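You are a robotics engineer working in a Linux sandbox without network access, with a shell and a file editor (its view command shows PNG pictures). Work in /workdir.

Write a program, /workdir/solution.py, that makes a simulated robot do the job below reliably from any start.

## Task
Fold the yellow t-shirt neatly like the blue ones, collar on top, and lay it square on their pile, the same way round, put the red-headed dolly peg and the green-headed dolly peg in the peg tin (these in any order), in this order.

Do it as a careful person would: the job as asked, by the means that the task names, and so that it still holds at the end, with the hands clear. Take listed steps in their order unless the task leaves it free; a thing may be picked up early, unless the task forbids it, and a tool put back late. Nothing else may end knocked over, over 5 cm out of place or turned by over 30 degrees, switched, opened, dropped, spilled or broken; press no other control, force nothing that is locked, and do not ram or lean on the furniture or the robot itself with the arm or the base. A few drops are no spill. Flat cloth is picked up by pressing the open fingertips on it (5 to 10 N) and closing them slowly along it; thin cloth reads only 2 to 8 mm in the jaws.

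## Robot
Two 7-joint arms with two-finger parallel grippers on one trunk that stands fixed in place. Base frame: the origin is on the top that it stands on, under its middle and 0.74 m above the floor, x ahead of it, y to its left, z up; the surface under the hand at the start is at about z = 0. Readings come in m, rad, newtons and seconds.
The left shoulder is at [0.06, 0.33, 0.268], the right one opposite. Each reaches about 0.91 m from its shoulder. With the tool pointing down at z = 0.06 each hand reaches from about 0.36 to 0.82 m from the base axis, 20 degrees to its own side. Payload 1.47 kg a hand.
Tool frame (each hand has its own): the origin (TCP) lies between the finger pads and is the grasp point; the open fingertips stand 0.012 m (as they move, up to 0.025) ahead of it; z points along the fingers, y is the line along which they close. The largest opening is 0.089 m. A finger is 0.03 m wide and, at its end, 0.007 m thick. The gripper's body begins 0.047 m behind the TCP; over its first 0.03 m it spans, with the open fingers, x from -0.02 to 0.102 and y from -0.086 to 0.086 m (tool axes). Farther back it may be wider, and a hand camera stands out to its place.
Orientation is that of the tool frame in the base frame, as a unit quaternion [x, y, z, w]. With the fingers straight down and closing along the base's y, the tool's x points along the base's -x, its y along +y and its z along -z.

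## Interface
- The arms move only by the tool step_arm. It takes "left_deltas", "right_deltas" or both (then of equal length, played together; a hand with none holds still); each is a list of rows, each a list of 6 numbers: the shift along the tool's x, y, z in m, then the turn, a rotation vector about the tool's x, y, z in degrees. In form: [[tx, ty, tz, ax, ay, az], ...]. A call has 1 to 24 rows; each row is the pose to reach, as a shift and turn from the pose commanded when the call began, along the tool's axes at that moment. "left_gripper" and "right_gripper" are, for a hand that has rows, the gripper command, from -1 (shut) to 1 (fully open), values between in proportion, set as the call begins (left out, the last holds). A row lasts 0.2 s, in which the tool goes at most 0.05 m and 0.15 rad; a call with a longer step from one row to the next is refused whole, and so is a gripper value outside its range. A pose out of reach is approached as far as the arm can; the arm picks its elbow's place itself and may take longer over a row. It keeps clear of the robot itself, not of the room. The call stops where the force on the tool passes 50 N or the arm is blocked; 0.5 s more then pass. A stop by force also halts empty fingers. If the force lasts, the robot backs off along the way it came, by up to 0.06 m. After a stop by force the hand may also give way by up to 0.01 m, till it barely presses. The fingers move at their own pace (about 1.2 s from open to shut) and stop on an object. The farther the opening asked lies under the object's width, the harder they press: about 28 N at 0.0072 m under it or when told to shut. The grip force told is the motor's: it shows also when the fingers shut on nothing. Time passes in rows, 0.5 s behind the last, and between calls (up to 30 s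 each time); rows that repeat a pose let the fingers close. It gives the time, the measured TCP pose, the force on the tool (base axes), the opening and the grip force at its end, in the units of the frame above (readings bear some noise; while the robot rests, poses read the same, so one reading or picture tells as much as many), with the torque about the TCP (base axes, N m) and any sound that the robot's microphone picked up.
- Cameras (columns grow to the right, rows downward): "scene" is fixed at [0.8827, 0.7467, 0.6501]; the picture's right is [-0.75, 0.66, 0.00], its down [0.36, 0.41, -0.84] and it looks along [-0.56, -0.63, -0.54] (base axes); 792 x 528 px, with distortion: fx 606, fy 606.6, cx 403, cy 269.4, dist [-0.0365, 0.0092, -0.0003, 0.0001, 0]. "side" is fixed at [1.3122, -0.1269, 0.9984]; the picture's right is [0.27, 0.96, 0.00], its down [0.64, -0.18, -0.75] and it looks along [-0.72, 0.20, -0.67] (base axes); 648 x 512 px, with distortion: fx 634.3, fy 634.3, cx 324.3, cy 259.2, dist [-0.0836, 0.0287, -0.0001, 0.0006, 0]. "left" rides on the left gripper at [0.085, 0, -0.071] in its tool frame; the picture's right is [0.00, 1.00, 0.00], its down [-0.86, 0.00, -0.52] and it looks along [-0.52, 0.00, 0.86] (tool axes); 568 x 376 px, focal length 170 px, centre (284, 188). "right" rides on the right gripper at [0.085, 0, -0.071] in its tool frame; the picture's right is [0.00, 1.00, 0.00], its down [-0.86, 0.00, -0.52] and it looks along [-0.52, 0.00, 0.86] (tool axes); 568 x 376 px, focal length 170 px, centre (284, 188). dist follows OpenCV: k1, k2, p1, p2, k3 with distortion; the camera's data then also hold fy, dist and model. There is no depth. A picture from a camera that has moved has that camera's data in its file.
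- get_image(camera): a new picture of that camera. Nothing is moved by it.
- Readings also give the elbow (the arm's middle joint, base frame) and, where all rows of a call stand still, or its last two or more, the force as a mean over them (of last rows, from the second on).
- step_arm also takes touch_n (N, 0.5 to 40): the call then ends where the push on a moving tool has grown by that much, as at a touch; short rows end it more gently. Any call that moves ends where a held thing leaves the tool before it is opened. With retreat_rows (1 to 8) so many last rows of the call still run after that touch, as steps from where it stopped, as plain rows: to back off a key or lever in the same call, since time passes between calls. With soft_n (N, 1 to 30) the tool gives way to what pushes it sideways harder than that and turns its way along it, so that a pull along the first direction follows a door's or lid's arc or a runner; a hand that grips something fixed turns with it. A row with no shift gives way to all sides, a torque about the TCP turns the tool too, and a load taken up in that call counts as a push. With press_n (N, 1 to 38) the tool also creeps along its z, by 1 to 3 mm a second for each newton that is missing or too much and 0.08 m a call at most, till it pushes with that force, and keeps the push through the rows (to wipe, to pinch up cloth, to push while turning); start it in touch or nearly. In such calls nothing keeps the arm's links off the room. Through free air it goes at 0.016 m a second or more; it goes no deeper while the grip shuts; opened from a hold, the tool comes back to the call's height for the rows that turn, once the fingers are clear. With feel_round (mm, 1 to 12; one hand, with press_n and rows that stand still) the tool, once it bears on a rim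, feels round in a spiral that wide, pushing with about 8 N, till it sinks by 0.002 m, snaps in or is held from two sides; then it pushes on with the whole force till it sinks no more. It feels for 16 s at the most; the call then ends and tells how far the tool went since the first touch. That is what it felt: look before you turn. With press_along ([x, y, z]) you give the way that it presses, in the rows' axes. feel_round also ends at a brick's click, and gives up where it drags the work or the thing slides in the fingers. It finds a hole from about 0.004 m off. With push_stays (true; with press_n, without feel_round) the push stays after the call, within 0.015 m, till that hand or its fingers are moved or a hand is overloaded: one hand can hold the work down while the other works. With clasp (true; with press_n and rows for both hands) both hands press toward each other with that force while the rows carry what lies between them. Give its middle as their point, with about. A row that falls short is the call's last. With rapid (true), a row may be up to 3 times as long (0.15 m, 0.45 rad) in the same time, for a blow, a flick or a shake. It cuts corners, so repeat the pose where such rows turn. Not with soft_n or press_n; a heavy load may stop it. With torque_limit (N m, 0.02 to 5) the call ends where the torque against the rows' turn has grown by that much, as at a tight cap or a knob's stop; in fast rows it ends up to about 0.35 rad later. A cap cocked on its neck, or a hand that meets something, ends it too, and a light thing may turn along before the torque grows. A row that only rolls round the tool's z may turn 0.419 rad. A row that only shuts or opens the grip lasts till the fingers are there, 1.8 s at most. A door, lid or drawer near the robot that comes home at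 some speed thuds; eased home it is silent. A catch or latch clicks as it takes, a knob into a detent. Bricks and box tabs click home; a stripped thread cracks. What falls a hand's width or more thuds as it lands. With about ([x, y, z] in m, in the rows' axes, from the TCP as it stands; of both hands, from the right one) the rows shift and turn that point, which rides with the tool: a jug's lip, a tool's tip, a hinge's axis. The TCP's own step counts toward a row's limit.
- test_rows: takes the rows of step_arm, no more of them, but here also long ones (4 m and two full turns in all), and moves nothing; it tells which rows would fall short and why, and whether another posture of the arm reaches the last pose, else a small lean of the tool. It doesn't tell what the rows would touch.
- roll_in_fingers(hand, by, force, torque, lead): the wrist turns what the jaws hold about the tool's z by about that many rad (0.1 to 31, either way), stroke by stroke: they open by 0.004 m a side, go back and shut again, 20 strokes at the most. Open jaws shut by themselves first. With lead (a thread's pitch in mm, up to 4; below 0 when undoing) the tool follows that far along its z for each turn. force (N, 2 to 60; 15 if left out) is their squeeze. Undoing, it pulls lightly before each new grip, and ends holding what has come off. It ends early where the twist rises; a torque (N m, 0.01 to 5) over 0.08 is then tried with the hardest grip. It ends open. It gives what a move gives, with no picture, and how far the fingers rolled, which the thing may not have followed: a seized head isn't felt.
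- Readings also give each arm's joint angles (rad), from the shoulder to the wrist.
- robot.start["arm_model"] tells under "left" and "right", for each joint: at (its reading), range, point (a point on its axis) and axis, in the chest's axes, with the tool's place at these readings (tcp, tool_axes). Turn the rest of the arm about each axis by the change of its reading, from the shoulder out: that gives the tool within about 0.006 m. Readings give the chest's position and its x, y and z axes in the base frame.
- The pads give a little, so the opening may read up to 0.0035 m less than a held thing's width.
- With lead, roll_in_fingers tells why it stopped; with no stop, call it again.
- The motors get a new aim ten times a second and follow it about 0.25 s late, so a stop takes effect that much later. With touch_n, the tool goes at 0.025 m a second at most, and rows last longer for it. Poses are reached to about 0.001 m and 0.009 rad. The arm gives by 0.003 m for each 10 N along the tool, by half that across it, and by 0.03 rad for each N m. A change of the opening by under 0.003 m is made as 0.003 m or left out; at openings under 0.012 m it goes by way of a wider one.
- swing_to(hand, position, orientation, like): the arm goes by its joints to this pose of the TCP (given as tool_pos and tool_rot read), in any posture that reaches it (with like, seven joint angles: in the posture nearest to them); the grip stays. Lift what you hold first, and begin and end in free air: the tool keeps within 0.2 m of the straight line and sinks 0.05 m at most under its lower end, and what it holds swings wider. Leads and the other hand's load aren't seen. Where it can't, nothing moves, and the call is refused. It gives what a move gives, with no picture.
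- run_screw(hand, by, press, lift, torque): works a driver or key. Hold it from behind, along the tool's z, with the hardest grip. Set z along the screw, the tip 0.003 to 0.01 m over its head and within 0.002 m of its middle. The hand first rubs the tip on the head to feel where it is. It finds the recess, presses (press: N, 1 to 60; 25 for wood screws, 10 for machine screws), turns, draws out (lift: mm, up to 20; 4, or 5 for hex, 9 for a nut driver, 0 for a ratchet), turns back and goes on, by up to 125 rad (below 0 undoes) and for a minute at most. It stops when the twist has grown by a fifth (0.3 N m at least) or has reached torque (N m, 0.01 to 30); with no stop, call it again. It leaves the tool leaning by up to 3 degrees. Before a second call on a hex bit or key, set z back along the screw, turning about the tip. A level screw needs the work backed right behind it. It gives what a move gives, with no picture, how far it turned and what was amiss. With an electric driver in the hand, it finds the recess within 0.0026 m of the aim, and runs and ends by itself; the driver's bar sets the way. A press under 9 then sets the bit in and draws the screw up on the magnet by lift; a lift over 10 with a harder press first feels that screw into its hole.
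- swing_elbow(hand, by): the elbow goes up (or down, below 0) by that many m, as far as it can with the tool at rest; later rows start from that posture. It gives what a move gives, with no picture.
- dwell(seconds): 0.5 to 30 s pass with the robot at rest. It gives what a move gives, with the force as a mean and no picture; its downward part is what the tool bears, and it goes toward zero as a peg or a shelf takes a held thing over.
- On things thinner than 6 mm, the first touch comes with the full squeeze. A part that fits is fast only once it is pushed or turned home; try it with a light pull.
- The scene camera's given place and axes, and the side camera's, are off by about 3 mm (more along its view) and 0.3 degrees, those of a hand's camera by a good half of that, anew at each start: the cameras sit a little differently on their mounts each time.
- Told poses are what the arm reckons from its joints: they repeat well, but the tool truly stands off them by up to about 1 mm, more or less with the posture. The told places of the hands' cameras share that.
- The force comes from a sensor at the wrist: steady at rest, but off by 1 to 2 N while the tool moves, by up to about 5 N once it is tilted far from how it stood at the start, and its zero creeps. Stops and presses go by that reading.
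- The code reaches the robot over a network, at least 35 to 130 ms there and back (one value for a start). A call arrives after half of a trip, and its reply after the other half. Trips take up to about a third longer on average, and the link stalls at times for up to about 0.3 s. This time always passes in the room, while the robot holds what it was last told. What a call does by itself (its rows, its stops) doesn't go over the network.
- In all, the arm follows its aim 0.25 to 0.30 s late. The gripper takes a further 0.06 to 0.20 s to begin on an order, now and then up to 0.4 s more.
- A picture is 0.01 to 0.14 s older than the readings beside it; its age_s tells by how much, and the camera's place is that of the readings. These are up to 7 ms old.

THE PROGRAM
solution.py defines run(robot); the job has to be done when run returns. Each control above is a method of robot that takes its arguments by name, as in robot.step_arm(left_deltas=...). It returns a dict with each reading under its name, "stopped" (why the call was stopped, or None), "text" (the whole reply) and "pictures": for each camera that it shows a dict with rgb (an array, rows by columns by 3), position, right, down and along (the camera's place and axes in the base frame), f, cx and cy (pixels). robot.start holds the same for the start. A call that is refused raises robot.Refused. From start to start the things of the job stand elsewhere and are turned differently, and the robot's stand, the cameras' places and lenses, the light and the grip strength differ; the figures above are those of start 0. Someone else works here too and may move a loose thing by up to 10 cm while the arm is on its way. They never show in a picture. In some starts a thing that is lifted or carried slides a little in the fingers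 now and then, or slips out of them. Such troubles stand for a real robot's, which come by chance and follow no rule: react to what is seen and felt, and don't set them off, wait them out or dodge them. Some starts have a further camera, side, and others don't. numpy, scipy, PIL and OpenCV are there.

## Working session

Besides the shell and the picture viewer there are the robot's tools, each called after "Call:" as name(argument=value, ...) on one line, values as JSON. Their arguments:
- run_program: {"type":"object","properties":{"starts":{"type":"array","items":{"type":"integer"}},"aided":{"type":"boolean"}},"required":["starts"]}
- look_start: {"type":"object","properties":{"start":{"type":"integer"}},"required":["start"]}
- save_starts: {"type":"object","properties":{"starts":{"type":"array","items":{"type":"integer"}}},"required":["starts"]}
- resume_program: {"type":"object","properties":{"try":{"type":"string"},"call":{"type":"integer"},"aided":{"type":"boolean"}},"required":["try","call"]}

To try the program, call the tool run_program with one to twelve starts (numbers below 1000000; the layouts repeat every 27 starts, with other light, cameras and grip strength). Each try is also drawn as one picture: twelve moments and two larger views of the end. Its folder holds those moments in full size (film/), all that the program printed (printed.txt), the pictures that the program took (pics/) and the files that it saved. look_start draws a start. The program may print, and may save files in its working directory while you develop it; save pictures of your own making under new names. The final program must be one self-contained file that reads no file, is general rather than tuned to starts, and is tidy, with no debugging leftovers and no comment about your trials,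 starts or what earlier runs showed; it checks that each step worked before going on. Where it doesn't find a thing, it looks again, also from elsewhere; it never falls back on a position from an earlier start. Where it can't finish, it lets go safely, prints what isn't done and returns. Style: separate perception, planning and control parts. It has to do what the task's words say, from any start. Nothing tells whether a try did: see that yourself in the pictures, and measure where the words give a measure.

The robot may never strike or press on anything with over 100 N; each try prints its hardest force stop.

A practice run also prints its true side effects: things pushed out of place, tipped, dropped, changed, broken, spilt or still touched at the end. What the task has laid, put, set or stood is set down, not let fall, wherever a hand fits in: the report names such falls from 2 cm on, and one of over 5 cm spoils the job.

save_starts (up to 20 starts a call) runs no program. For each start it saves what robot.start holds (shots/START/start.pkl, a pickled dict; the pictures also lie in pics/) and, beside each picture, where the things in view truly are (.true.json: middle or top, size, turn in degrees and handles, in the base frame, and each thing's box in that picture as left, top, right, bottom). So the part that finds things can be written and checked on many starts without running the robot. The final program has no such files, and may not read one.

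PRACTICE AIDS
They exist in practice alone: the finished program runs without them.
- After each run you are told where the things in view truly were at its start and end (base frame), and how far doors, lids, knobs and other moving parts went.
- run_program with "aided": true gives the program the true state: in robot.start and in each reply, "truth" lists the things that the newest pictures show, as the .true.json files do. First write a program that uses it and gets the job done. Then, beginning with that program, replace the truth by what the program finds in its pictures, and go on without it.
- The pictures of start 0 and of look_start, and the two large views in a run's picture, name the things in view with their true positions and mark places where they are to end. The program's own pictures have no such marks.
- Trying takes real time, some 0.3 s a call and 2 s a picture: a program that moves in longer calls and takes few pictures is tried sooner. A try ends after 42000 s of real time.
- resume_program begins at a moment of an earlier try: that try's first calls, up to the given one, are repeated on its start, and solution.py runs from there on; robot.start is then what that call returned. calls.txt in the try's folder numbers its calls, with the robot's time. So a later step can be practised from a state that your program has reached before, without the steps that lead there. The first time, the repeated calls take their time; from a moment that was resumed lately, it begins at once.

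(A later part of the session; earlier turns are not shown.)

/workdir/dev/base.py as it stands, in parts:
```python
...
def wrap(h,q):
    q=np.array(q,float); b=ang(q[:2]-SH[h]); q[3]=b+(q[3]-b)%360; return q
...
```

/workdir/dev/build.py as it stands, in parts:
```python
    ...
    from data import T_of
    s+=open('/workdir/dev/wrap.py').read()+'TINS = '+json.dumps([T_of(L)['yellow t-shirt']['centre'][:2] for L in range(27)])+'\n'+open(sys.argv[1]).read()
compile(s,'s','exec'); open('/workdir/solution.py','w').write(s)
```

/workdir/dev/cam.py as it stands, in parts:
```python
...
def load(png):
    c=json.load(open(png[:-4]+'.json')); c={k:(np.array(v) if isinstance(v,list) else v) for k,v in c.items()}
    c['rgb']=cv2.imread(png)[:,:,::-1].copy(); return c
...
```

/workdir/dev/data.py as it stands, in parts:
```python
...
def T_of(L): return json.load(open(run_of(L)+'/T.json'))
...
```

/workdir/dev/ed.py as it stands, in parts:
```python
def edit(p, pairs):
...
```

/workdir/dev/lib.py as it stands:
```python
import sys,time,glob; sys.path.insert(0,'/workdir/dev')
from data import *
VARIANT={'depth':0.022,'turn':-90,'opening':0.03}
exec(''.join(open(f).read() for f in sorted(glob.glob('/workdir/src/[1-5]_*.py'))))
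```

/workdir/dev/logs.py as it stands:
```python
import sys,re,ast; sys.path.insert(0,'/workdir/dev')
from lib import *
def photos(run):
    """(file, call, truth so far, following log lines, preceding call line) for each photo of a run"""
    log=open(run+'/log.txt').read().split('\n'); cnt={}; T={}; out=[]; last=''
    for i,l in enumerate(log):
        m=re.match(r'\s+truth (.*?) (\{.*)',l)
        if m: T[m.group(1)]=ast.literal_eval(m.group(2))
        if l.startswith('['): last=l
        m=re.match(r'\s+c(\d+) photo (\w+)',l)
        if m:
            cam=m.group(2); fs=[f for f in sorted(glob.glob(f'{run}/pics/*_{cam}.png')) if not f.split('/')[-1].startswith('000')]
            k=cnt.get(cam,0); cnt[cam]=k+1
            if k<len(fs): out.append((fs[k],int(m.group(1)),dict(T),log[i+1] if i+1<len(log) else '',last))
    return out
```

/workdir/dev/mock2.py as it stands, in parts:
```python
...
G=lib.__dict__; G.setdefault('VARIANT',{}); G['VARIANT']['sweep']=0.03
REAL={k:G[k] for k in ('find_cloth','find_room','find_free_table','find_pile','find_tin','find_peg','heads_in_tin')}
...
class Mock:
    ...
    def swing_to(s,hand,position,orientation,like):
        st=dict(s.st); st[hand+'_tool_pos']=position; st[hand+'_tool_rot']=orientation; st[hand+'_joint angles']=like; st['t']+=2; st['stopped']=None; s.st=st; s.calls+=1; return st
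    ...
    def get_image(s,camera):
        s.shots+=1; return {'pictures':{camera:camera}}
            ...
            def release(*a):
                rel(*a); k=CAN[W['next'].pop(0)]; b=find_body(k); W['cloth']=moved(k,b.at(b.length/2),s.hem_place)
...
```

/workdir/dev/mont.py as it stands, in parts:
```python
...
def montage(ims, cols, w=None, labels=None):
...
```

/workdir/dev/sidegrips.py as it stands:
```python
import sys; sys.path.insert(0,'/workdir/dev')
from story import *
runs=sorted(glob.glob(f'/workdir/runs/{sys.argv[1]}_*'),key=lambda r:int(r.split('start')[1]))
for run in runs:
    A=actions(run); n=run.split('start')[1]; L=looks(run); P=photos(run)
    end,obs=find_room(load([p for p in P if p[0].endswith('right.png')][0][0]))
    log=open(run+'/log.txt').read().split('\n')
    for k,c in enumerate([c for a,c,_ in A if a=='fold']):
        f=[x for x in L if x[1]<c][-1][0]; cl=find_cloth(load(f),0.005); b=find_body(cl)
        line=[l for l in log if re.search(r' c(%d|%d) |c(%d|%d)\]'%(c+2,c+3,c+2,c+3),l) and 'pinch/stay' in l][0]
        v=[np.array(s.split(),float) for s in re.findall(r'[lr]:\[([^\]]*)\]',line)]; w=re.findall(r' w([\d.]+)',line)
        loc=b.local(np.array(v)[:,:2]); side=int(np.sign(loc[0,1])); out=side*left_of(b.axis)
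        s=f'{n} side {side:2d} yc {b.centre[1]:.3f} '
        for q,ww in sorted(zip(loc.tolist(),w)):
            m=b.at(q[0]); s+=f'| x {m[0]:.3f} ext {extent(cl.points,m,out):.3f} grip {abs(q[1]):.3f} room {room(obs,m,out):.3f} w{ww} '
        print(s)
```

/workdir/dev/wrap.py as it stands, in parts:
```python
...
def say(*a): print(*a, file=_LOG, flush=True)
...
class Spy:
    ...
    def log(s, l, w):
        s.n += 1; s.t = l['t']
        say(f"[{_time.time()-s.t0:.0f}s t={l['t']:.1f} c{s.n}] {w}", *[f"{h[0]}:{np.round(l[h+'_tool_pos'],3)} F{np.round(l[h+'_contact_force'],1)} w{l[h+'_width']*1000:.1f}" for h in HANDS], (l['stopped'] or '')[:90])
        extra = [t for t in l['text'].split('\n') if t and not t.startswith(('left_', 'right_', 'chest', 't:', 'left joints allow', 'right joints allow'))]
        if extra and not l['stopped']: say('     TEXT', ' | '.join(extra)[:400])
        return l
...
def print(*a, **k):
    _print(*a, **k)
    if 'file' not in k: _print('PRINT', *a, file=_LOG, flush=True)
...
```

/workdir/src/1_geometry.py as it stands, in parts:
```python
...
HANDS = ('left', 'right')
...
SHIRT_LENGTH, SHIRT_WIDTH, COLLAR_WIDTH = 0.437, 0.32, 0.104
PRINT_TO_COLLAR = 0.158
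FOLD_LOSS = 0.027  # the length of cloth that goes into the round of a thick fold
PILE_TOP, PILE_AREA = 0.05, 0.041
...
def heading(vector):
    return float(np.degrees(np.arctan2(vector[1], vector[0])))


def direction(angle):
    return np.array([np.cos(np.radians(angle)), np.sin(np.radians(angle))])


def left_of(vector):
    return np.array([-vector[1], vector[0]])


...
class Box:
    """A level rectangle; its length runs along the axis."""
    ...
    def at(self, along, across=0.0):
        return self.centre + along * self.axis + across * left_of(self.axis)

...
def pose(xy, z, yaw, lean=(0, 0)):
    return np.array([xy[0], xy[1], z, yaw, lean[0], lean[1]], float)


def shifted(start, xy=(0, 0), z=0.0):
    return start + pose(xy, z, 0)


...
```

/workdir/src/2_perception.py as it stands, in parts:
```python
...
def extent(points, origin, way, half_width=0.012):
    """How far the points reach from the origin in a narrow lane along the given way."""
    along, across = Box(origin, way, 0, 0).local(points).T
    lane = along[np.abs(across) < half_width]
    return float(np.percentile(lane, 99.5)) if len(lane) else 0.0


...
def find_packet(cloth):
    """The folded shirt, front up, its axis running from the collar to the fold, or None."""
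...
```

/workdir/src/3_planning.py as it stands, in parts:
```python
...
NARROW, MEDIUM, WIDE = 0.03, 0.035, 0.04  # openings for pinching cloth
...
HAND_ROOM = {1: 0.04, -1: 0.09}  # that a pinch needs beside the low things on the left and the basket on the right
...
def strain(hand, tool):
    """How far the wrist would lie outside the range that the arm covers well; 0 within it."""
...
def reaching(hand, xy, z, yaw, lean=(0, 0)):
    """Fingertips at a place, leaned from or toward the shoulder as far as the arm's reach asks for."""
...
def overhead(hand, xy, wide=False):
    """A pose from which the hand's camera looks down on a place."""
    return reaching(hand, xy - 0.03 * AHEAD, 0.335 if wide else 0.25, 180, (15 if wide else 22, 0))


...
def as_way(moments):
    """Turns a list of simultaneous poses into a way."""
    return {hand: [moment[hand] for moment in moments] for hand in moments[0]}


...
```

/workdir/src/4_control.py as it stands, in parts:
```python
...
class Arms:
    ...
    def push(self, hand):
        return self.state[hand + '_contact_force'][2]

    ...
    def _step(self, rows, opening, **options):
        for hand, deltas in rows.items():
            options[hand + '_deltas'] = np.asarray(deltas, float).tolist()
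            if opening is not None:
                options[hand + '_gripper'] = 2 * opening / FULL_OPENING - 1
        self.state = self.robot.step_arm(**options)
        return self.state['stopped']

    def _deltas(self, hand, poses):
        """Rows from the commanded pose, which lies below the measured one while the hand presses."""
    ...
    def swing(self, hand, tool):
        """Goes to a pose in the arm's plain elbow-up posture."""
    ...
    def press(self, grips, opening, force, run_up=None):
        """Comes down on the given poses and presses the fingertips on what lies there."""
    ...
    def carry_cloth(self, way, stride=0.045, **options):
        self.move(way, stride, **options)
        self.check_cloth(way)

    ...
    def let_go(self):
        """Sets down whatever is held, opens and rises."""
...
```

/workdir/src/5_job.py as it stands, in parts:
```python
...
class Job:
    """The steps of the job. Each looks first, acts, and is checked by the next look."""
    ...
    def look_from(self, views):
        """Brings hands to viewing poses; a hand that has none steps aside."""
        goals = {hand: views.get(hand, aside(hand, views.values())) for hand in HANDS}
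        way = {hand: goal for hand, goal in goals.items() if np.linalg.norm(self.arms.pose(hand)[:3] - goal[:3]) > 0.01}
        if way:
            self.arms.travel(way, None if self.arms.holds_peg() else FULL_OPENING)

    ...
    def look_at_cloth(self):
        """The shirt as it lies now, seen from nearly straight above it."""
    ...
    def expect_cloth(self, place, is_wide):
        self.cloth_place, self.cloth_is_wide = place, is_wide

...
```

View /workdir/tmp/a.png

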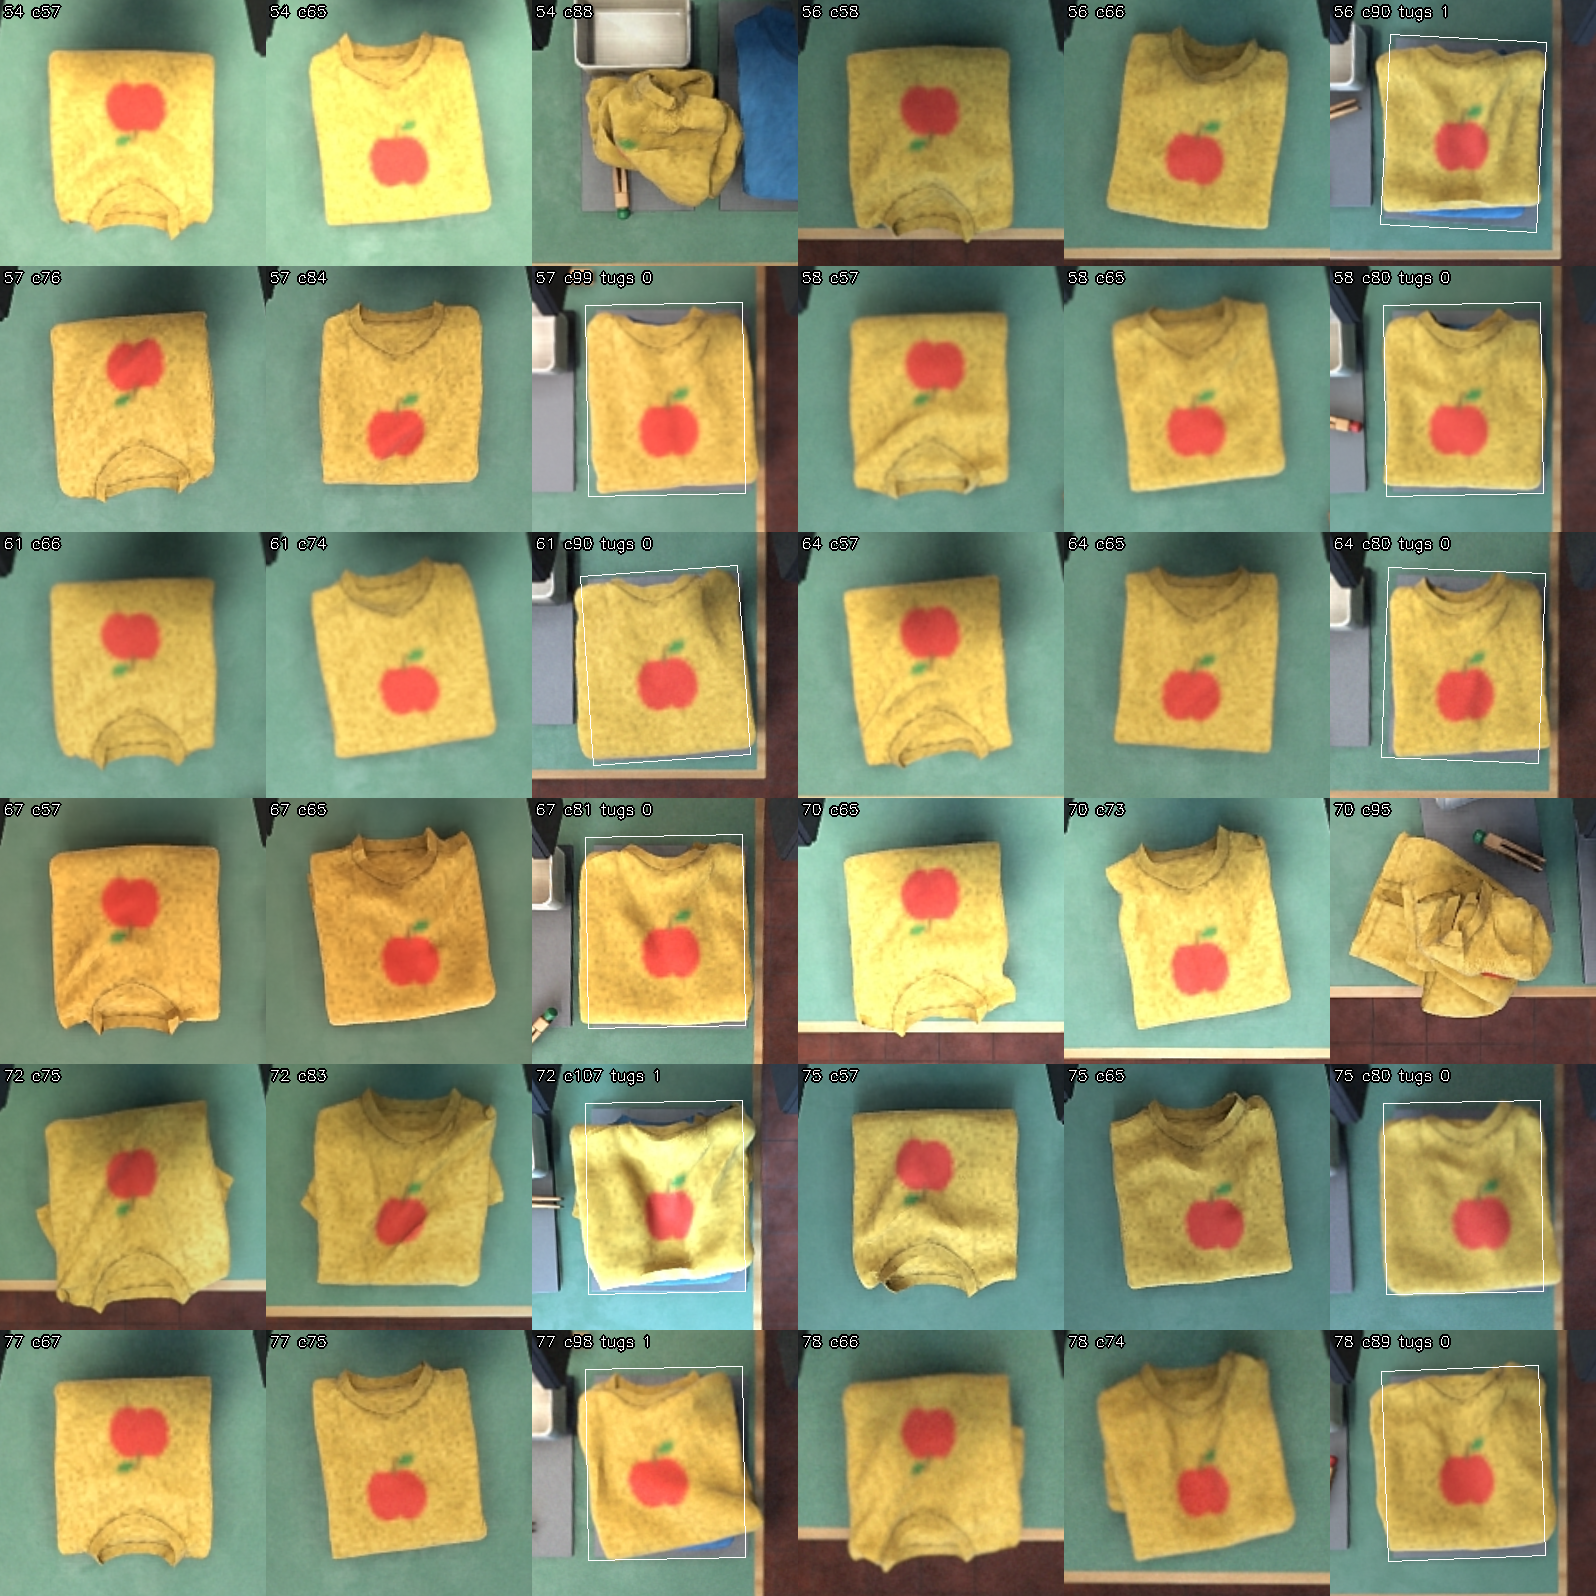

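```bash
cd /workdir && for s in 56 72 58 64; do echo == $s; grep -E "bring_to_pile|tug" runs/017_start$s/log.txt | tail -14 | cut -c1-200;  ls runs/017_start$s/pics | grep -E "side.png|scene.png" | tr '\n' ' '; echo; done
```

```text
== 56
[4710s t=127.2 c69] bring_to_pile/look_from l:[0.35 0.3  0.27] F[-0.3  0.1  0.1] w88.7 r:[ 0.351 -0.201  0.271] F[-0.2 -0.1  0. ] w88.3 
[4758s t=130.6 c70] bring_to_pile/pinch/press l:[0.37  0.065 0.035] F[0.1 0.4 0.1] w60.1 r:[ 0.35  -0.088  0.034] F[ 0.2 -0.7 -0.6] w60.5 
[4800s t=131.7 c71] bring_to_pile/pinch/press/stay l:[0.37  0.063 0.029] F[0.2 1.5 4.3] w60.5 r:[ 0.351 -0.085  0.03 ] F[ 0.3 -2.3  4.8] w61.1 
[4917s t=134.1 c72] bring_to_pile/pinch/stay l:[0.373 0.062 0.033] F[ 1.7 -0.3 12.8] w10.9 r:[ 0.353 -0.084  0.034] F[-1.3 -1.  13.9] w9.3 
[5068s t=136.7 c73] bring_to_pile/f/carry_cloth l:[0.48  0.048 0.308] F[-0.1 -1.1 -0.3] w9.6 r:[ 0.46  -0.105  0.307] F[ 0.3  0.2 -1.2] w8.1 
[5382s t=140.9 c75] bring_to_pile/f/carry_cloth l:[0.494 0.524 0.309] F[ 0.  -1.3 -0.8] w9.6 r:[0.481 0.367 0.307] F[ 0.6  0.4 -2.9] w8.1 
[5606s t=144.4 c77] bring_to_pile/f/carry_cloth l:[0.342 0.529 0.09 ] F[ 0.9 -1.   1. ] w9.9 r:[0.339 0.375 0.088] F[1.7 0.  2.1] w8.1 
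[5736s t=147.4 c79] bring_to_pile/release l:[0.308 0.53  0.179] F[-0.2  0.2 -0.9] w40.0 r:[0.304 0.376 0.176] F[ 0.2 -0.9 -1. ] w40.0 
[5769s t=152.2 c82] tug/pinch/press l:[0.461 0.45  0.088] F[ 0.1  0.  -0.3] w30.4 r:[ 0.351 -0.2    0.271] F[-0.2  0.   0. ] w88.7 
[5814s t=153.3 c83] tug/pinch/press/stay l:[0.46 0.45 0.08] F[0.4 0.3 1.9] w30.4 r:[ 0.351 -0.2    0.271] F[-0.1 -0.1  0.1] w88.7 
[5867s t=154.5 c84] tug/pinch/press/stay l:[0.461 0.45  0.079] F[-0.8 -0.2  6.2] w30.4 r:[ 0.351 -0.2    0.271] F[-0.1  0.  -0.1] w88.7 
[5994s t=156.9 c85] tug/pinch/stay l:[0.463 0.451 0.079] F[1.9 0.7 4.9] w4.3 r:[ 0.351 -0.2    0.271] F[ 0.  -0.1  0. ] w88.7 
[6060s t=158.4 c86] tug/f/carry_cloth l:[0.47  0.455 0.09 ] F[-0.1  0.3 -0.5] w4.3 r:[ 0.351 -0.2    0.271] F[-0.2  0.   0. ] w88.7 
[6112s t=160.7 c88] tug/release l:[0.469 0.455 0.18 ] F[ 0.2  0.6 -0.7] w29.5 r:[ 0.351 -0.2    0.271] F[-0.1 -0.1  0. ] w88.7 
000_scene.png 000_side.png 017_side.png 019_side.png 022_side.png 032_side.png 035_side.png 037_side.png 049_side.png 059_side.png 070_side.png 094_side.png 096_side.png 099_side.png 109_side.png 
== 72
[5614s t=162.3 c86] bring_to_pile/look_from l:[0.349 0.301 0.269] F[0.1 0.1 0.1] w88.3 r:[ 0.35 -0.2   0.27] F[-0.2 -0.3 -0.1] w88.8 
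[5674s t=165.8 c87] bring_to_pile/pinch/press l:[0.365 0.032 0.033] F[0.3 0.5 0.6] w60.5 r:[ 0.357 -0.123  0.036] F[-0.4 -0.5  1.4] w60.0 
[5744s t=167.6 c88] bring_to_pile/pinch/press/stay l:[0.366 0.03  0.03 ] F[0.9 0.8 4.9] w60.5 r:[ 0.358 -0.121  0.034] F[-0.4 -1.2  4.1] w60.5 
[5878s t=170.5 c89] bring_to_pile/pinch/stay l:[0.368 0.03  0.035] F[ 2.5 -0.3 12.9] w11.3 r:[ 0.358 -0.12   0.036] F[-1.7 -0.3  9.7] w8.4 
[6009s t=173.1 c90] bring_to_pile/f/carry_cloth l:[0.477 0.026 0.307] F[ 0.  -0.6 -0.5] w10.3 r:[ 0.471 -0.129  0.307] F[-0.2 -0.1 -0.3] w7.9 
[6173s t=177.4 c92] bring_to_pile/f/carry_cloth l:[0.466 0.537 0.309] F[ 0.6 -0.6 -1.2] w10.3 r:[0.465 0.38  0.304] F[-0.1 -0.3 -0.6] w7.9 
[6309s t=180.9 c94] bring_to_pile/f/carry_cloth l:[0.314 0.531 0.09 ] F[ 1.2 -0.7  2.4] w10.3 r:[0.322 0.377 0.089] F[ 1.6 -0.3  3.2] w7.9 
[6396s t=183.6 c96] bring_to_pile/release l:[0.278 0.529 0.179] F[ 0.3 -0.1 -0.5] w39.6 r:[0.286 0.376 0.179] F[-0.3 -0.4  0.1] w40.1 
[6417s t=188.4 c99] tug/pinch/press l:[0.445 0.462 0.089] F[-0.1 -0.1  0.2] w30.0 r:[ 0.349 -0.201  0.272] F[-0.2 -0.1 -0.1] w88.8 
[6446s t=189.6 c100] tug/pinch/press/stay l:[0.446 0.463 0.081] F[ 0.3 -0.3  0.5] w30.0 r:[ 0.349 -0.201  0.271] F[-0.2 -0.2 -0.1] w88.8 
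[6480s t=190.9 c101] tug/pinch/press/stay l:[0.446 0.462 0.078] F[-1.2 -0.8  7.2] w30.5 r:[ 0.349 -0.201  0.272] F[-0.1 -0.2 -0.2] w88.8 
[6538s t=192.7 c102] tug/pinch/stay l:[0.447 0.463 0.078] F[ 0.4 -0.4  8. ] w5.3 r:[ 0.349 -0.201  0.272] F[-0.1 -0.1 -0.1] w88.8 
[6584s t=194.1 c103] tug/f/carry_cloth l:[0.452 0.464 0.091] F[-0.2 -0.1  0.2] w4.8 r:[ 0.349 -0.201  0.271] F[-0.2 -0.1 -0.2] w88.8 
[6617s t=196.4 c105] tug/release l:[0.452 0.463 0.182] F[0.  0.2 0.2] w30.0 r:[ 0.349 -0.201  0.272] F[-0.2 -0.1 -0.2] w88.8 
000_scene.png 000_side.png 018_side.png 029_side.png 040_side.png 043_side.png 045_side.png 056_side.png 058_side.png 061_side.png 071_side.png 082_side.png 092_side.png 114_side.png 117_side.png 119_side.png 129_side.png 
== 58
[3789s t=110.5 c59] bring_to_pile/spin/press l:[0.349 0.298 0.27 ] F[-0.2 -0.2  0.2] w88.7 r:[ 0.452 -0.074  0.026] F[ 0.6 -0.1  2.3] w88.7 
[3892s t=111.8 c60] bring_to_pile/spin/press/stay l:[0.349 0.298 0.27 ] F[0.1 0.  0.1] w88.7 r:[ 0.452 -0.074  0.024] F[-0.1 -0.1  3.8] w88.7 
[4347s t=117.3 c61] bring_to_pile/spin l:[0.349 0.298 0.27 ] F[ 0.  -0.3  0.1] w88.7 r:[ 0.42  -0.069  0.023] F[1.2 0.2 5.2] w89.2 
[4445s t=118.5 c62] bring_to_pile/spin l:[0.349 0.298 0.27 ] F[ 0.  -0.1  0.2] w88.7 r:[ 0.42  -0.07   0.023] F[1.  0.3 4.1] w89.2 
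[4509s t=119.6 c63] bring_to_pile/spin l:[0.349 0.298 0.27 ] F[ 0.1 -0.1  0.3] w88.7 r:[ 0.419 -0.072  0.112] F[ 0.2 -0.1 -0.4] w88.7 
[4521s t=122.0 c66] bring_to_pile/look_at_pile/search/look_from l:[0.475 0.415 0.272] F[-0.2 -0.1  0.5] w88.7 r:[ 0.35 -0.2   0.27] F[ 0.5 -0.2 -0.3] w88.7 
[4527s t=123.2 c68] bring_to_pile/look_from l:[0.35 0.3  0.27] F[0.4 0.3 0.2] w88.7 r:[ 0.35  -0.199  0.27 ] F[0.3 0.  0. ] w88.7 
[4564s t=125.9 c69] bring_to_pile/pinch/press l:[ 0.333 -0.006  0.035] F[-0.2  0.   0.5] w41.1 r:[ 0.355 -0.158  0.035] F[0.1 0.3 1.7] w41.1 
[4651s t=127.2 c70] bring_to_pile/pinch/press/stay l:[ 0.334 -0.007  0.031] F[-0.3  0.6  4.7] w41.7 r:[ 0.355 -0.157  0.033] F[ 0.5 -0.4  4.9] w41.1 
[4807s t=129.8 c71] bring_to_pile/pinch/stay l:[ 0.335 -0.008  0.032] F[1.  0.7 7.9] w8.0 r:[ 0.356 -0.157  0.035] F[ 1.9 -0.2  8.4] w9.5 
[4963s t=133.2 c72] bring_to_pile/f/carry_cloth l:[0.458 0.01  0.308] F[ 0.2 -0.6 -0.2] w7.7 r:[ 0.479 -0.141  0.307] F[ 0.4  0.8 -0.1] w8.8 
[5279s t=138.9 c74] bring_to_pile/f/carry_cloth l:[0.607 0.489 0.31 ] F[ 0.4 -0.5 -0.3] w7.7 r:[0.601 0.33  0.3  ] F[0.6 1.2 0. ] w8.3 
[5563s t=142.6 c76] bring_to_pile/f/carry_cloth l:[0.453 0.482 0.091] F[ 0.5 -0.5  0.3] w7.7 r:[0.46  0.329 0.091] F[1.9 0.3 2.9] w8.0 
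[5702s t=145.9 c78] bring_to_pile/release l:[0.418 0.481 0.181] F[0.1 0.  0.1] w39.6 r:[0.425 0.328 0.178] F[ 0.8 -0.1  0.3] w39.9 
000_scene.png 000_side.png 017_side.png 019_side.png 022_side.png 032_side.png 034_side.png 037_side.png 047_side.png 058_side.png 068_side.png 092_side.png 094_side.png 097_side.png 
== 64
[4472s t=121.4 c59] bring_to_pile/spin/press l:[0.349 0.3   0.27 ] F[-0.2  0.4  0. ] w88.8 r:[ 0.461 -0.003  0.026] F[-0.4  0.   2.7] w88.8 
[4551s t=122.7 c60] bring_to_pile/spin/press/stay l:[0.349 0.3   0.27 ] F[-0.2  0.3 -0.2] w88.8 r:[ 0.461 -0.002  0.025] F[-0.7 -0.4  3.7] w88.8 
[4864s t=128.1 c61] bring_to_pile/spin l:[0.349 0.3   0.27 ] F[-0.4  0.3 -0.2] w88.8 r:[0.42  0.01  0.024] F[-0.1  0.1  4.6] w88.8 
[4909s t=129.2 c62] bring_to_pile/spin l:[0.349 0.3   0.27 ] F[-0.3  0.3  0. ] w88.8 r:[0.42  0.01  0.024] F[0.1 0.2 4.9] w88.8 
[4944s t=130.2 c63] bring_to_pile/spin l:[0.349 0.3   0.27 ] F[-0.3  0.2  0.2] w88.8 r:[0.42  0.009 0.113] F[0.  0.2 0.2] w88.8 
[4954s t=134.2 c66] bring_to_pile/look_at_pile/search/look_from l:[0.394 0.514 0.272] F[0.  0.6 0.3] w88.8 r:[ 0.352 -0.2    0.269] F[ 0.2 -0.5 -0.1] w88.8 
[4958s t=135.5 c68] bring_to_pile/look_from l:[0.35  0.299 0.268] F[0.1 0.6 0.2] w88.8 r:[ 0.351 -0.2    0.27 ] F[-0.2  0.   0.1] w88.8 
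[4980s t=138.1 c69] bring_to_pile/pinch/press l:[0.35  0.085 0.036] F[-0.7  0.1  0.3] w42.0 r:[ 0.34  -0.067  0.035] F[-0.3  0.   1.7] w42.0 
[5031s t=139.4 c70] bring_to_pile/pinch/press/stay l:[0.351 0.083 0.032] F[-0.9  0.7  4.5] w42.0 r:[ 0.341 -0.066  0.033] F[-0.6 -0.7  4.8] w42.0 
[5215s t=141.8 c71] bring_to_pile/pinch/stay l:[0.351 0.082 0.033] F[-0.7  0.   8.1] w9.2 r:[ 0.342 -0.065  0.035] F[ 1.  -0.8  7.2] w8.0 
[5417s t=144.5 c72] bring_to_pile/f/carry_cloth l:[0.476 0.077 0.309] F[-0.4 -1.7 -0.4] w8.8 r:[ 0.462 -0.077  0.307] F[-0.2  1.9 -0.3] w7.6 
[5686s t=149.2 c74] bring_to_pile/f/carry_cloth l:[0.528 0.586 0.308] F[-0.4 -1.5  0.3] w8.8 r:[0.512 0.422 0.299] F[-0.9  1.4  0. ] w6.8 
[5862s t=152.9 c76] bring_to_pile/f/carry_cloth l:[0.371 0.587 0.091] F[ 0.3 -1.1  0.6] w8.8 r:[0.368 0.431 0.09 ] F[1.3 0.9 2.6] w6.8 
[5997s t=156.9 c78] bring_to_pile/release l:[0.337 0.588 0.181] F[-0.9  0.3 -0.1] w40.0 r:[0.332 0.431 0.176] F[-0.3 -0.1  0.2] w39.6 
000_scene.png 000_side.png 017_side.png 020_side.png 023_side.png 033_side.png 035_side.png 038_side.png 048_side.png 059_side.png 070_side.png 093_side.png 095_side.png 098_side.png 
```

```bash
cd /workdir && cat dev/cam.py dev/mont.py | head -80; cat > dev/zoom.py <<'E'
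"""zoom.py RUN_START:pic,pic ... : crops round the pile"""
import sys; sys.path.insert(0,'/workdir/dev')
from story import *
def crop(f,p,half=0.2,S=400):
    c=load(f); im=c['rgb']; d=np.array(p)-c['position']; z=d@c['along']
    u,v=c['f']*(d@c['right'])/z+c['cx'],c['f']*(d@c['down'])/z+c['cy']; r=c['f']*half/z
    M=np.array([[S/2/r,0,S/2-u*S/2/r],[0,S/2/r,S/2-v*S/2/r]])
    return cv2.warpAffine(im,M,(S,S),flags=cv2.INTER_CUBIC)[:,:,::-1].copy()
if __name__=='__main__':
    ims=[];lab=[]
    for a in sys.argv[2:]:
        run,ps=a.split(':'); n=int(run.split('start')[1]); t=T_of(n%27)['folded blue t-shirt']['centre']
        for q in ps.split(','):
            f=glob.glob(f'/workdir/runs/{run}/pics/{int(q):03d}_*.png')[0]
            ims.append(crop(f,[t[0],t[1],0.12])); lab.append(f'{n} {q}')
    cv2.imwrite('/workdir/tmp/a.png',montage(ims,int(sys.argv[1]),None,lab))
E
ls runs/017_start56/pics | grep png | sed -n '20,32p' | tr '\n' ' '; ls runs/017_start72/pics | grep png | sed -n '22,36p' | tr '\n' ' ';ls runs/017_start58/pics | grep png | sed -n '20,32p' | tr '\n' ' '
```

```text
import numpy as np, cv2, json, pickle
def load(png):
    c=json.load(open(png[:-4]+'.json')); c={k:(np.array(v) if isinstance(v,list) else v) for k,v in c.items()}
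    c['rgb']=cv2.imread(png)[:,:,::-1].copy(); return c
def project(c,P):
    d=P-c['position']; z=d@c['along']; zz=np.maximum(z,1e-6); x=d@c['right']/zz; y=d@c['down']/zz
    r2=x*x+y*y
    if 'dist' in c:
        k1,k2,p1,p2,k3=c['dist']; f=1+k1*r2+k2*r2*r2+k3*r2**3
        x,y=x*f+2*p1*x*y+p2*(r2+2*x*x), y*f+p1*(r2+2*y*y)+2*p2*x*y
    u=c['f']*x+c['cx']; v=c.get('fy',c['f'])*y+c['cy']
    bad=(z<0.01)|(r2>(1.5 if 'dist' in c else 9))
    return np.where(bad,-1e4,u),np.where(bad,-1e4,v)
def ortho(c,x0=-0.1,x1=0.8,y0=-0.7,y1=0.75,res=0.002,z=0.):
    X,Y=np.meshgrid(np.arange(x0,x1,res),np.arange(y0,y1,res),indexing='ij')
    u,v=project(c,np.stack([X,Y,np.full_like(X,z)],-1))
    return cv2.remap(c['rgb'],u.astype('f4'),v.astype('f4'),cv2.INTER_LINEAR)
import cv2, numpy as np, sys
def montage(ims, cols, w=None, labels=None):
    out=[]
    for i,im in enumerate(ims):
        if isinstance(im,str): im=cv2.imread(im)
        if im is None: im=np.zeros((100,150,3),np.uint8)
        if im.ndim==2: im=cv2.cvtColor(im,cv2.COLOR_GRAY2BGR)
        if w: im=cv2.resize(im,(w,int(im.shape[0]*w/im.shape[1])),interpolation=cv2.INTER_AREA if w<im.shape[1] else cv2.INTER_CUBIC)
        im=im.copy()
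        if labels:
            cv2.putText(im,str(labels[i]),(3,16),0,0.5,(0,0,0),3);cv2.putText(im,str(labels[i]),(3,16),0,0.5,(255,255,255),1)
        out.append(im)
    H=max(o.shape[0] for o in out);W=max(o.shape[1] for o in out)
    rows=(len(out)+cols-1)//cols
    M=np.zeros((H*rows,W*cols,3),np.uint8)
    for i,o in enumerate(out):
        M[(i//cols)*H:(i//cols)*H+o.shape[0],(i%cols)*W:(i%cols)*W+o.shape[1]]=o
    return M
if __name__=='__main__':
    cv2.imwrite(sys.argv[1],montage(sys.argv[4:],int(sys.argv[2]),int(sys.argv[3]) or None,[s.split('/')[-1] for s in sys.argv[4:]]))
059_side.png 063_right.png 070_side.png 074_right.png 084_right.png 087_left.png 094_side.png 096_side.png 099_side.png 102_left.png 109_side.png 113_left.png 115_left.png 071_side.png 075_right.png 082_side.png 085_right.png 092_side.png 095_right.png 105_right.png 107_left.png 114_side.png 117_side.png 119_side.png 122_left.png 129_side.png 133_left.png 135_left.png 058_side.png 062_right.png 068_side.png 072_right.png 082_right.png 084_left.png 092_side.png 094_side.png 097_side.png 100_left.png 102_left.png 103_left.png 106_left.png 
```

```bash
cd /workdir && python3 dev/zoom.py 4 017_start56:96,99,102,87 017_start72:117,119,122,107 017_start58:94,97,100,84 017_start64:95,98,101,85 2>&1 | tail -3; ls runs/017_start64/pics | grep png | sed -n '24,32p' | tr '\n' ' '
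```

```text
083_right.png 085_left.png 093_side.png 095_side.png 098_side.png 101_left.png 104_left.png 105_left.png 107_left.png 
```

View /workdir/tmp/a.png

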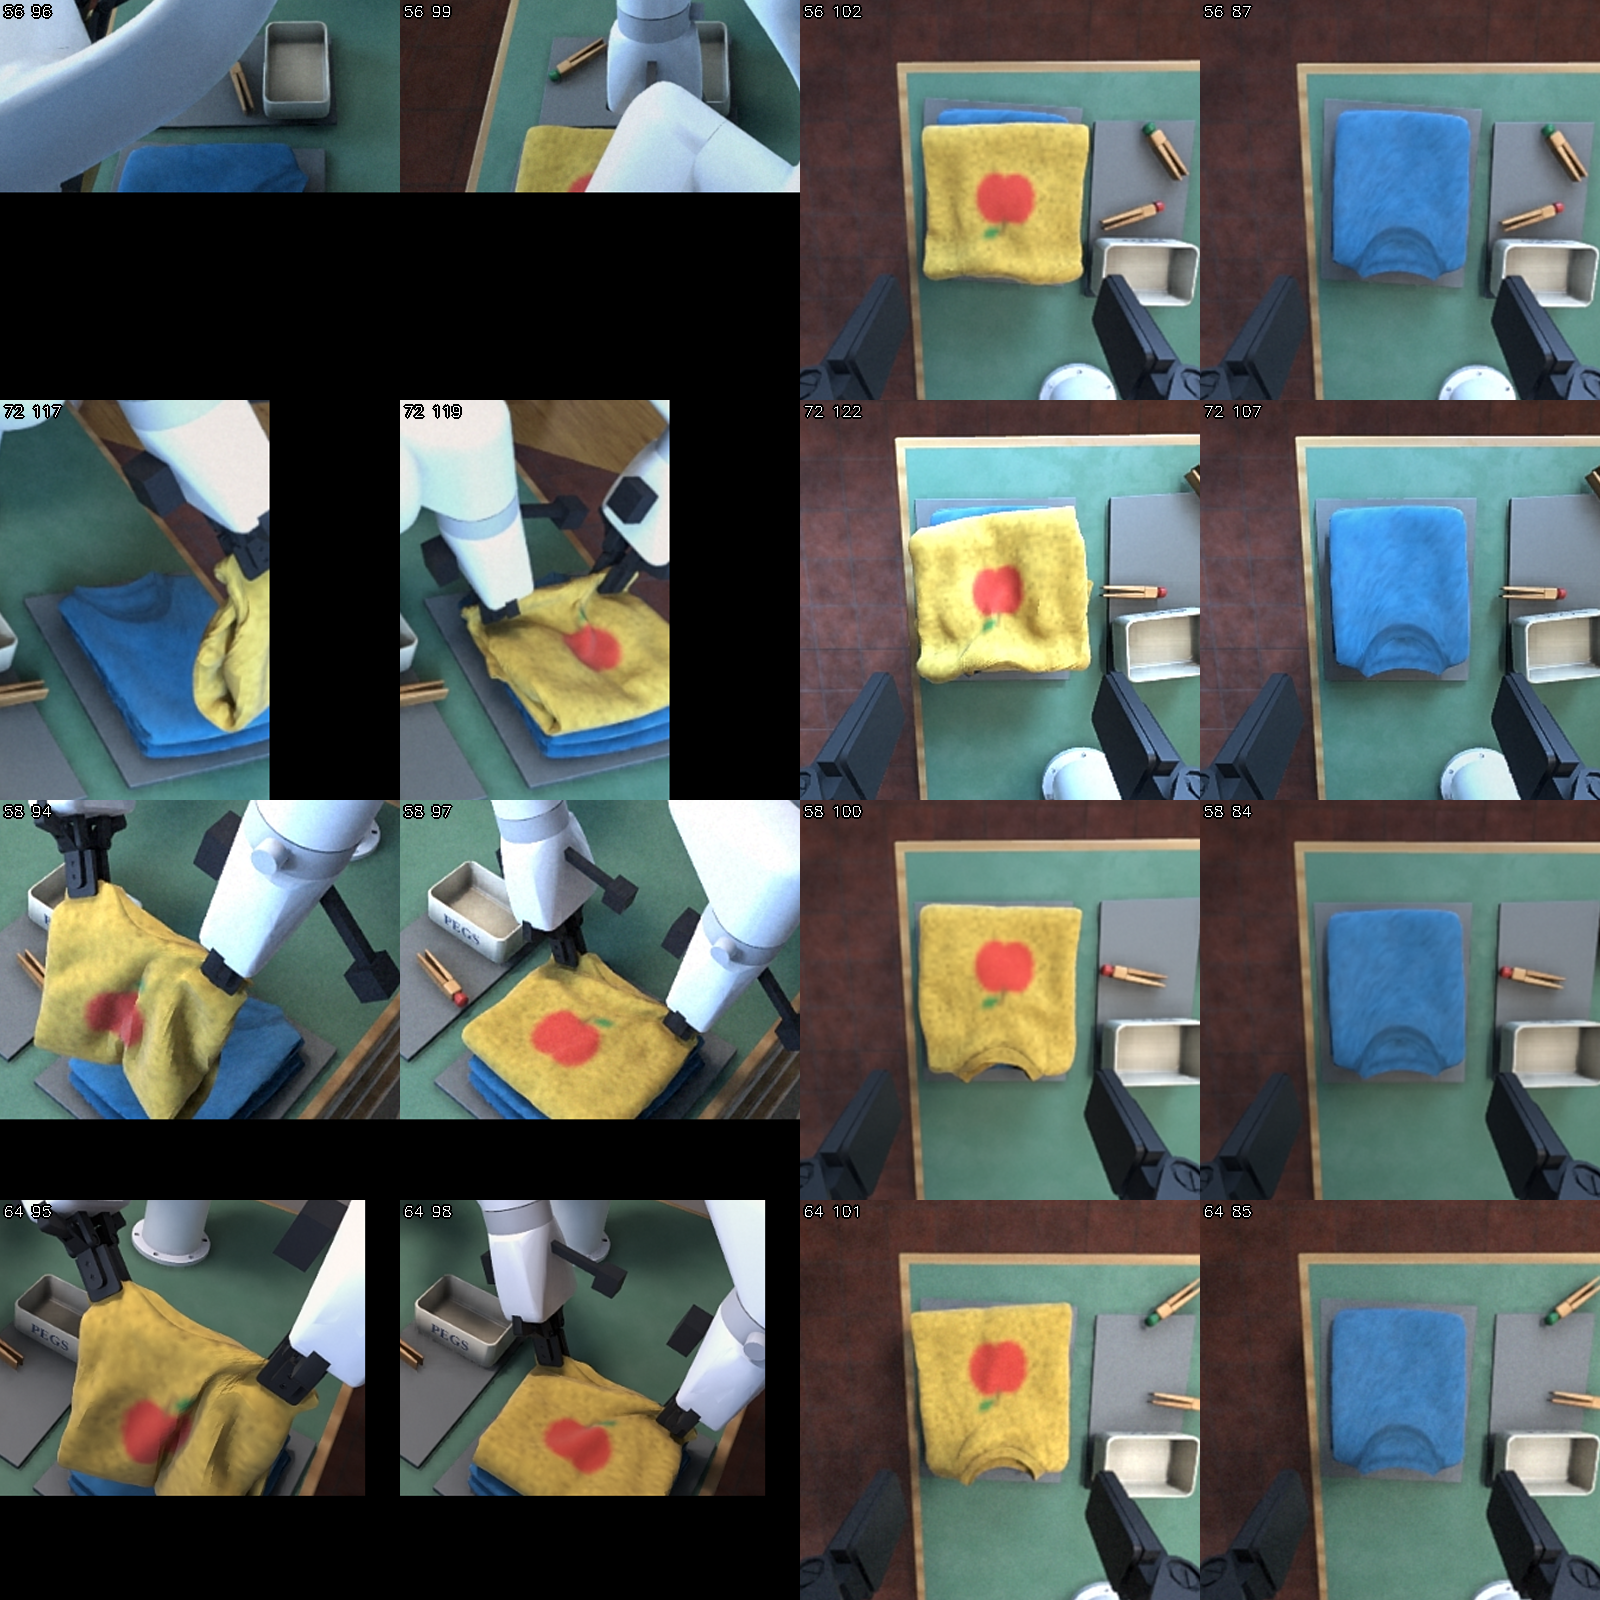

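```bash
cd /workdir && cat dev/build.py dev/ed.py
python3 - <<'E'
import sys; sys.path.insert(0,'/workdir/dev')
from ed import edit
edit('dev/wrap.py',[("w{l[h+'_width']*1000:.1f}\" for h","w{l[h+'_width']*1000:.1f} q{np.round(l[h+'_joint angles'][:3],1)}\" for h")])
E
grep -n "joint angles" dev/wrap.py; grep "find_cloth\|find_pile" runs/017_start54/log.txt | sed -n '7,11p'; grep "truth yellow" runs/017_start54/log.txt | sed -n '12,16p' | cut -c1-400
```

```text
"""build.py [addon.py]: solution.py = src (+ wrap + addon)"""
import sys,glob,json; sys.path.insert(0,'/workdir/dev')
s=''.join(open(f).read() for f in sorted(glob.glob('/workdir/src/[1-5]_*.py')))
if sys.argv[1:]:
    from data import T_of
    s+=open('/workdir/dev/wrap.py').read()+'TINS = '+json.dumps([T_of(L)['yellow t-shirt']['centre'][:2] for L in range(27)])+'\n'+open(sys.argv[1]).read()
compile(s,'s','exec'); open('/workdir/solution.py','w').write(s)
def edit(p, pairs):
    p='/workdir/'+p; s=open(p).read()
    for a,b in pairs:
        if isinstance(a,tuple):
            i=s.index(a[0]); j=s.index(a[1],i); s=s[:i]+b+s[j:]
        else:
            assert s.count(a)==1,(a,s.count(a)); s=s.replace(a,b)
    open(p,'w').write(s)
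38:        say(f"[{_time.time()-s.t0:.0f}s t={l['t']:.1f} c{s.n}] {w}", *[f"{h[0]}:{np.round(l[h+'_tool_pos'],3)} F{np.round(l[h+'_contact_force'],1)} w{l[h+'_width']*1000:.1f} q{np.round(l[h+'_joint angles'][:3],1)}" for h in HANDS], (l['stopped'] or '')[:90])
       find_cloth  cloth area 0.076 hem (0.552 0.033 a2 L0.000 W0.169) body (0.341 0.019 a1 L0.419 W0.169) packet None cpu 0.07
       find_cloth  cloth area 0.039 hem (0.564 0.030 a-1 L0.000 W0.170) body None packet (0.471 0.027 a-179 L0.211 W0.191) cpu 0.05
       find_cloth  cloth area 0.040 hem (0.525 0.029 a5 L0.000 W0.189) body None packet (0.422 0.016 a9 L0.215 W0.192) cpu 0.08
       find_pile  (0.519 0.514 a3 L0.224 W0.186) cpu 0.07
       find_cloth  cloth area 0.016 hem None body None packet None cpu 0.06
     truth yellow t-shirt {'centre': [0.33, 0.027, 0.008], 'corners': [[0.142, 0.108, 0.005], [0.139, -0.066, 0.004], [0.554, -0.056, 0.004], [0.55, 0.109, 0.008]], 'own_corners': [[0.54, 0.099, 0.023], [0.547, 0.008, 0.02], [0.241, 0.012, 0.019], [0.259, 0.063, 0.016]], 'neck': [0.133, 0.018, 0.002], 'lies_open': 0.51, 'top_z': 0.045}
     truth yellow t-shirt {'centre': [0.33, 0.024, 0.008], 'corners': [[0.142, 0.108, 0.004], [0.139, -0.067, 0.003], [0.554, -0.056, 0.004], [0.548, 0.12, 0.011]], 'own_corners': [[0.546, 0.067, 0.02], [0.548, 0.006, 0.021], [0.24, -0.018, 0.031], [0.261, 0.054, 0.016]], 'neck': [0.133, 0.018, 0.002], 'lies_open': 0.53, 'top_z': 0.045}
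     truth yellow t-shirt {'centre': [0.471, 0.028, 0.014], 'corners': [[0.374, 0.12, 0.01], [0.386, -0.069, 0.03], [0.553, -0.064, 0.016], [0.548, 0.125, 0.007]], 'own_corners': [[0.55, 0.062, 0.01], [0.547, 0.009, 0.01], [0.485, 0.009, 0.009], [0.476, 0.078, 0.02]], 'neck': [0.561, 0.031, 0.028], 'lies_open': 0.26, 'top_z': 0.04}
     truth yellow t-shirt {'centre': [0.462, 0.029, 0.014], 'corners': [[0.369, 0.123, 0.018], [0.373, -0.066, 0.026], [0.563, -0.056, 0.009], [0.569, 0.114, 0.012]], 'own_corners': [[0.543, 0.059, 0.011], [0.539, 0.011, 0.011], [0.476, 0.011, 0.009], [0.467, 0.078, 0.02]], 'neck': [0.571, 0.032, 0.002], 'lies_open': 0.27, 'top_z': 0.039}
     truth yellow t-shirt {'centre': [0.428, 0.018, 0.014], 'corners': [[0.318, 0.093, 0.021], [0.331, -0.083, 0.009], [0.534, -0.065, 0.008], [0.513, 0.119, 0.031]], 'own_corners': [[0.35, -0.024, 0.011], [0.349, 0.027, 0.01], [0.413, 0.035, 0.009], [0.425, -0.033, 0.017]], 'neck': [0.318, 0.003, 0.002], 'lies_open': 0.28, 'top_z': 0.036}
```

```bash
cd /workdir && cat > dev/a_carry.py <<'E'
VARIANT = {'sweep': 0.03, 'kind': 'side'}
class SideCarry:
    HIGH = 0.285
    LAY = ((0.0, 1.3), (0.05, 0.95), (0.2, 0.73), (0.6, 0.5), (0.92, 0.22), (1, 0.12), (1, 0.07))
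    def __init__(self, cloth, packet, pile):
        self.packet, self.pile = packet, pile
        self.top = (packet.at(packet.length / 2) - cloth.print_at) @ packet.axis + PRINT_TO_COLLAR
        self.hang = SHIRT_LENGTH - FOLD_LOSS - self.top - 0.024
        self.opening = 0.045
        middle = packet.at(packet.length / 2 - self.hang)
        left, right = (extent(cloth.points, middle, side * left_of(packet.axis), 0.015) for side in (1, -1))
        self.middle = middle + (left - right) / 2 * left_of(packet.axis)
        self.span = left + right - self.opening + 0.012
        say('top', self.top, 'hang', self.hang, 'edges', left, right)
    def pair(self, middle, axis, z, span):
        for short in np.arange(0, 0.1, 0.004):
            poses = {hand: reaching(hand, middle - short * axis + side * span / 2 * left_of(axis), z, heading(axis) + 180, -side * 8 * left_of(axis))
                     for hand, side in zip(HANDS, (1, -1))}
            if not any(strain(hand, tool) for hand, tool in poses.items()): break
        return poses
    def grips(self): return self.pair(self.middle, self.packet.axis, 0.01, self.span)
    def held(self): return self.span - 0.022
    def lift(self):
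        return as_way([self.pair(self.middle + share * self.hang * self.packet.axis, self.packet.axis, z, self.held())
                       for share, z in ((0.14, 0.45 * self.hang), (0.55, self.hang), (0.8, self.HIGH))])
    def cross(self):
        start = self.middle + 0.8 * self.hang * self.packet.axis
        end = self.pile.at(self.top / 2 - 0.016)
        return as_way([self.pair(start + share * (end - start), self.pile.axis, self.HIGH, self.held()) for share in np.linspace(0, 1, 7)[1:]])
    def lay(self):
        return as_way([self.pair(self.pile.at(self.top / 2 - 0.008 - share * (self.hang - 0.008)), self.pile.axis, PILE_TOP + rise * (self.hang + 0.015), self.held())
                       for share, rise in self.LAY])
def snap(r, *cams):
    for c in cams: r.get_image(camera=c)
def run(robot):
    r = Spy(robot); job = Job(r); arms = job.arms
    say('start q', robot.start['left_joint angles'], robot.start['right_joint angles'])
    job.pile = Box(np.array([0.519, 0.514]), direction(3), 0.224, 0.186); job.cloth_place = np.array([0.42, 0.02]); job.table_end = 0.7
    arms.swing('right', overhead('right', job.cloth_place))
    cloth = job.look_at_cloth(); packet = find_packet(cloth)
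    job.look_from({})
    try:
        if VARIANT['kind'] == 'side':
            carry = SideCarry(cloth, packet, job.pile); grips = carry.grips()
            arms.press(grips, carry.opening, 6)
            snap(r, 'scene', 'side')
            inward = {hand: [shifted(arms.pose(hand), -side * k * left_of(packet.axis), -0.0004 * arms.push(hand)) for k in (0.004, 0.008, 0.011, 0.011, 0.011)] for hand, side in zip(HANDS, (1, -1))}
            arms._step({hand: arms._deltas(hand, inward[hand]) for hand in HANDS}, 0)
            snap(r, 'scene', 'side', 'left')
            arms.carry_cloth(carry.lift(), 0.035); snap(r, 'scene', 'side')
            arms.carry_cloth(carry.cross(), 0.035); snap(r, 'scene', 'side')
            arms.carry_cloth(carry.lay(), 0.025); snap(r, 'scene', 'side', 'left', 'right')
            arms.release(HANDS, WIDE); snap(r, 'scene', 'side')
    except Trouble as e:
        say('trouble', e); snap(r, 'scene', 'side'); arms.let_go()
    job.cloth = None; job.expect_cloth(job.pile.centre, False); job.look_at_cloth()
E
cat > dev/mock3.py <<'E'
"""dry run of dev/a_carry.py"""
import sys; sys.path.insert(0,'/workdir/dev')
from mock2 import *
import os; os.chdir('/workdir/tmp')
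m=Mock(0); m.held=0.009
k=REAL['find_cloth'](load('/workdir/runs/017_start54/pics/084_right.png'),0.01)
G['find_cloth']=lambda p,h:k; G['Spy']=lambda r:r; G['say']=print
G['Job'].look_at_cloth=lambda s:k
m.st=m.swing_to('left',[0.35,0.3,0.27],[1,0,0,0],[0,0,0,0,0,0,0]); m.start=m.st
exec(open('/workdir/dev/a_carry.py').read(),G); G['run'](m)
for t in m.trace: print(t)
E
python3 dev/mock3.py
```

```text
start q [0, 0, 0, 0, 0, 0, 0] [0.492, 0.07, 0.147, 1.602, -0.01, 1.47, -2.499]
top 0.22654560860801498 hang 0.159454391391985 edges 0.09478138117292034 0.09446249001887906
('look_from', 3, 0.6, {'right': [0.35, -0.2, 0.27]})
('', 8, 1.6, {'left': [0.358, 0.089, 0.035], 'right': [0.383, -0.072, 0.035]})
('', 3, 0.6, {'left': [0.358, 0.089, 0.035], 'right': [0.383, -0.072, 0.035]})
('', 5, 1.0, {'left': [0.36, 0.078, 0.035], 'right': [0.381, -0.061, 0.035]})
('carry_cloth', 10, 2.0, {'left': [0.486, 0.097, 0.31], 'right': [0.507, -0.042, 0.31]})
('carry_cloth', 18, 3.6, {'left': [0.529, 0.585, 0.31], 'right': [0.524, 0.428, 0.296]})
('carry_cloth', 13, 2.6, {'left': [0.469, 0.582, 0.087], 'right': [0.468, 0.429, 0.08]})
('release', 6, 1.2, {'left': [0.469, 0.582, 0.177], 'right': [0.468, 0.429, 0.17]})
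```

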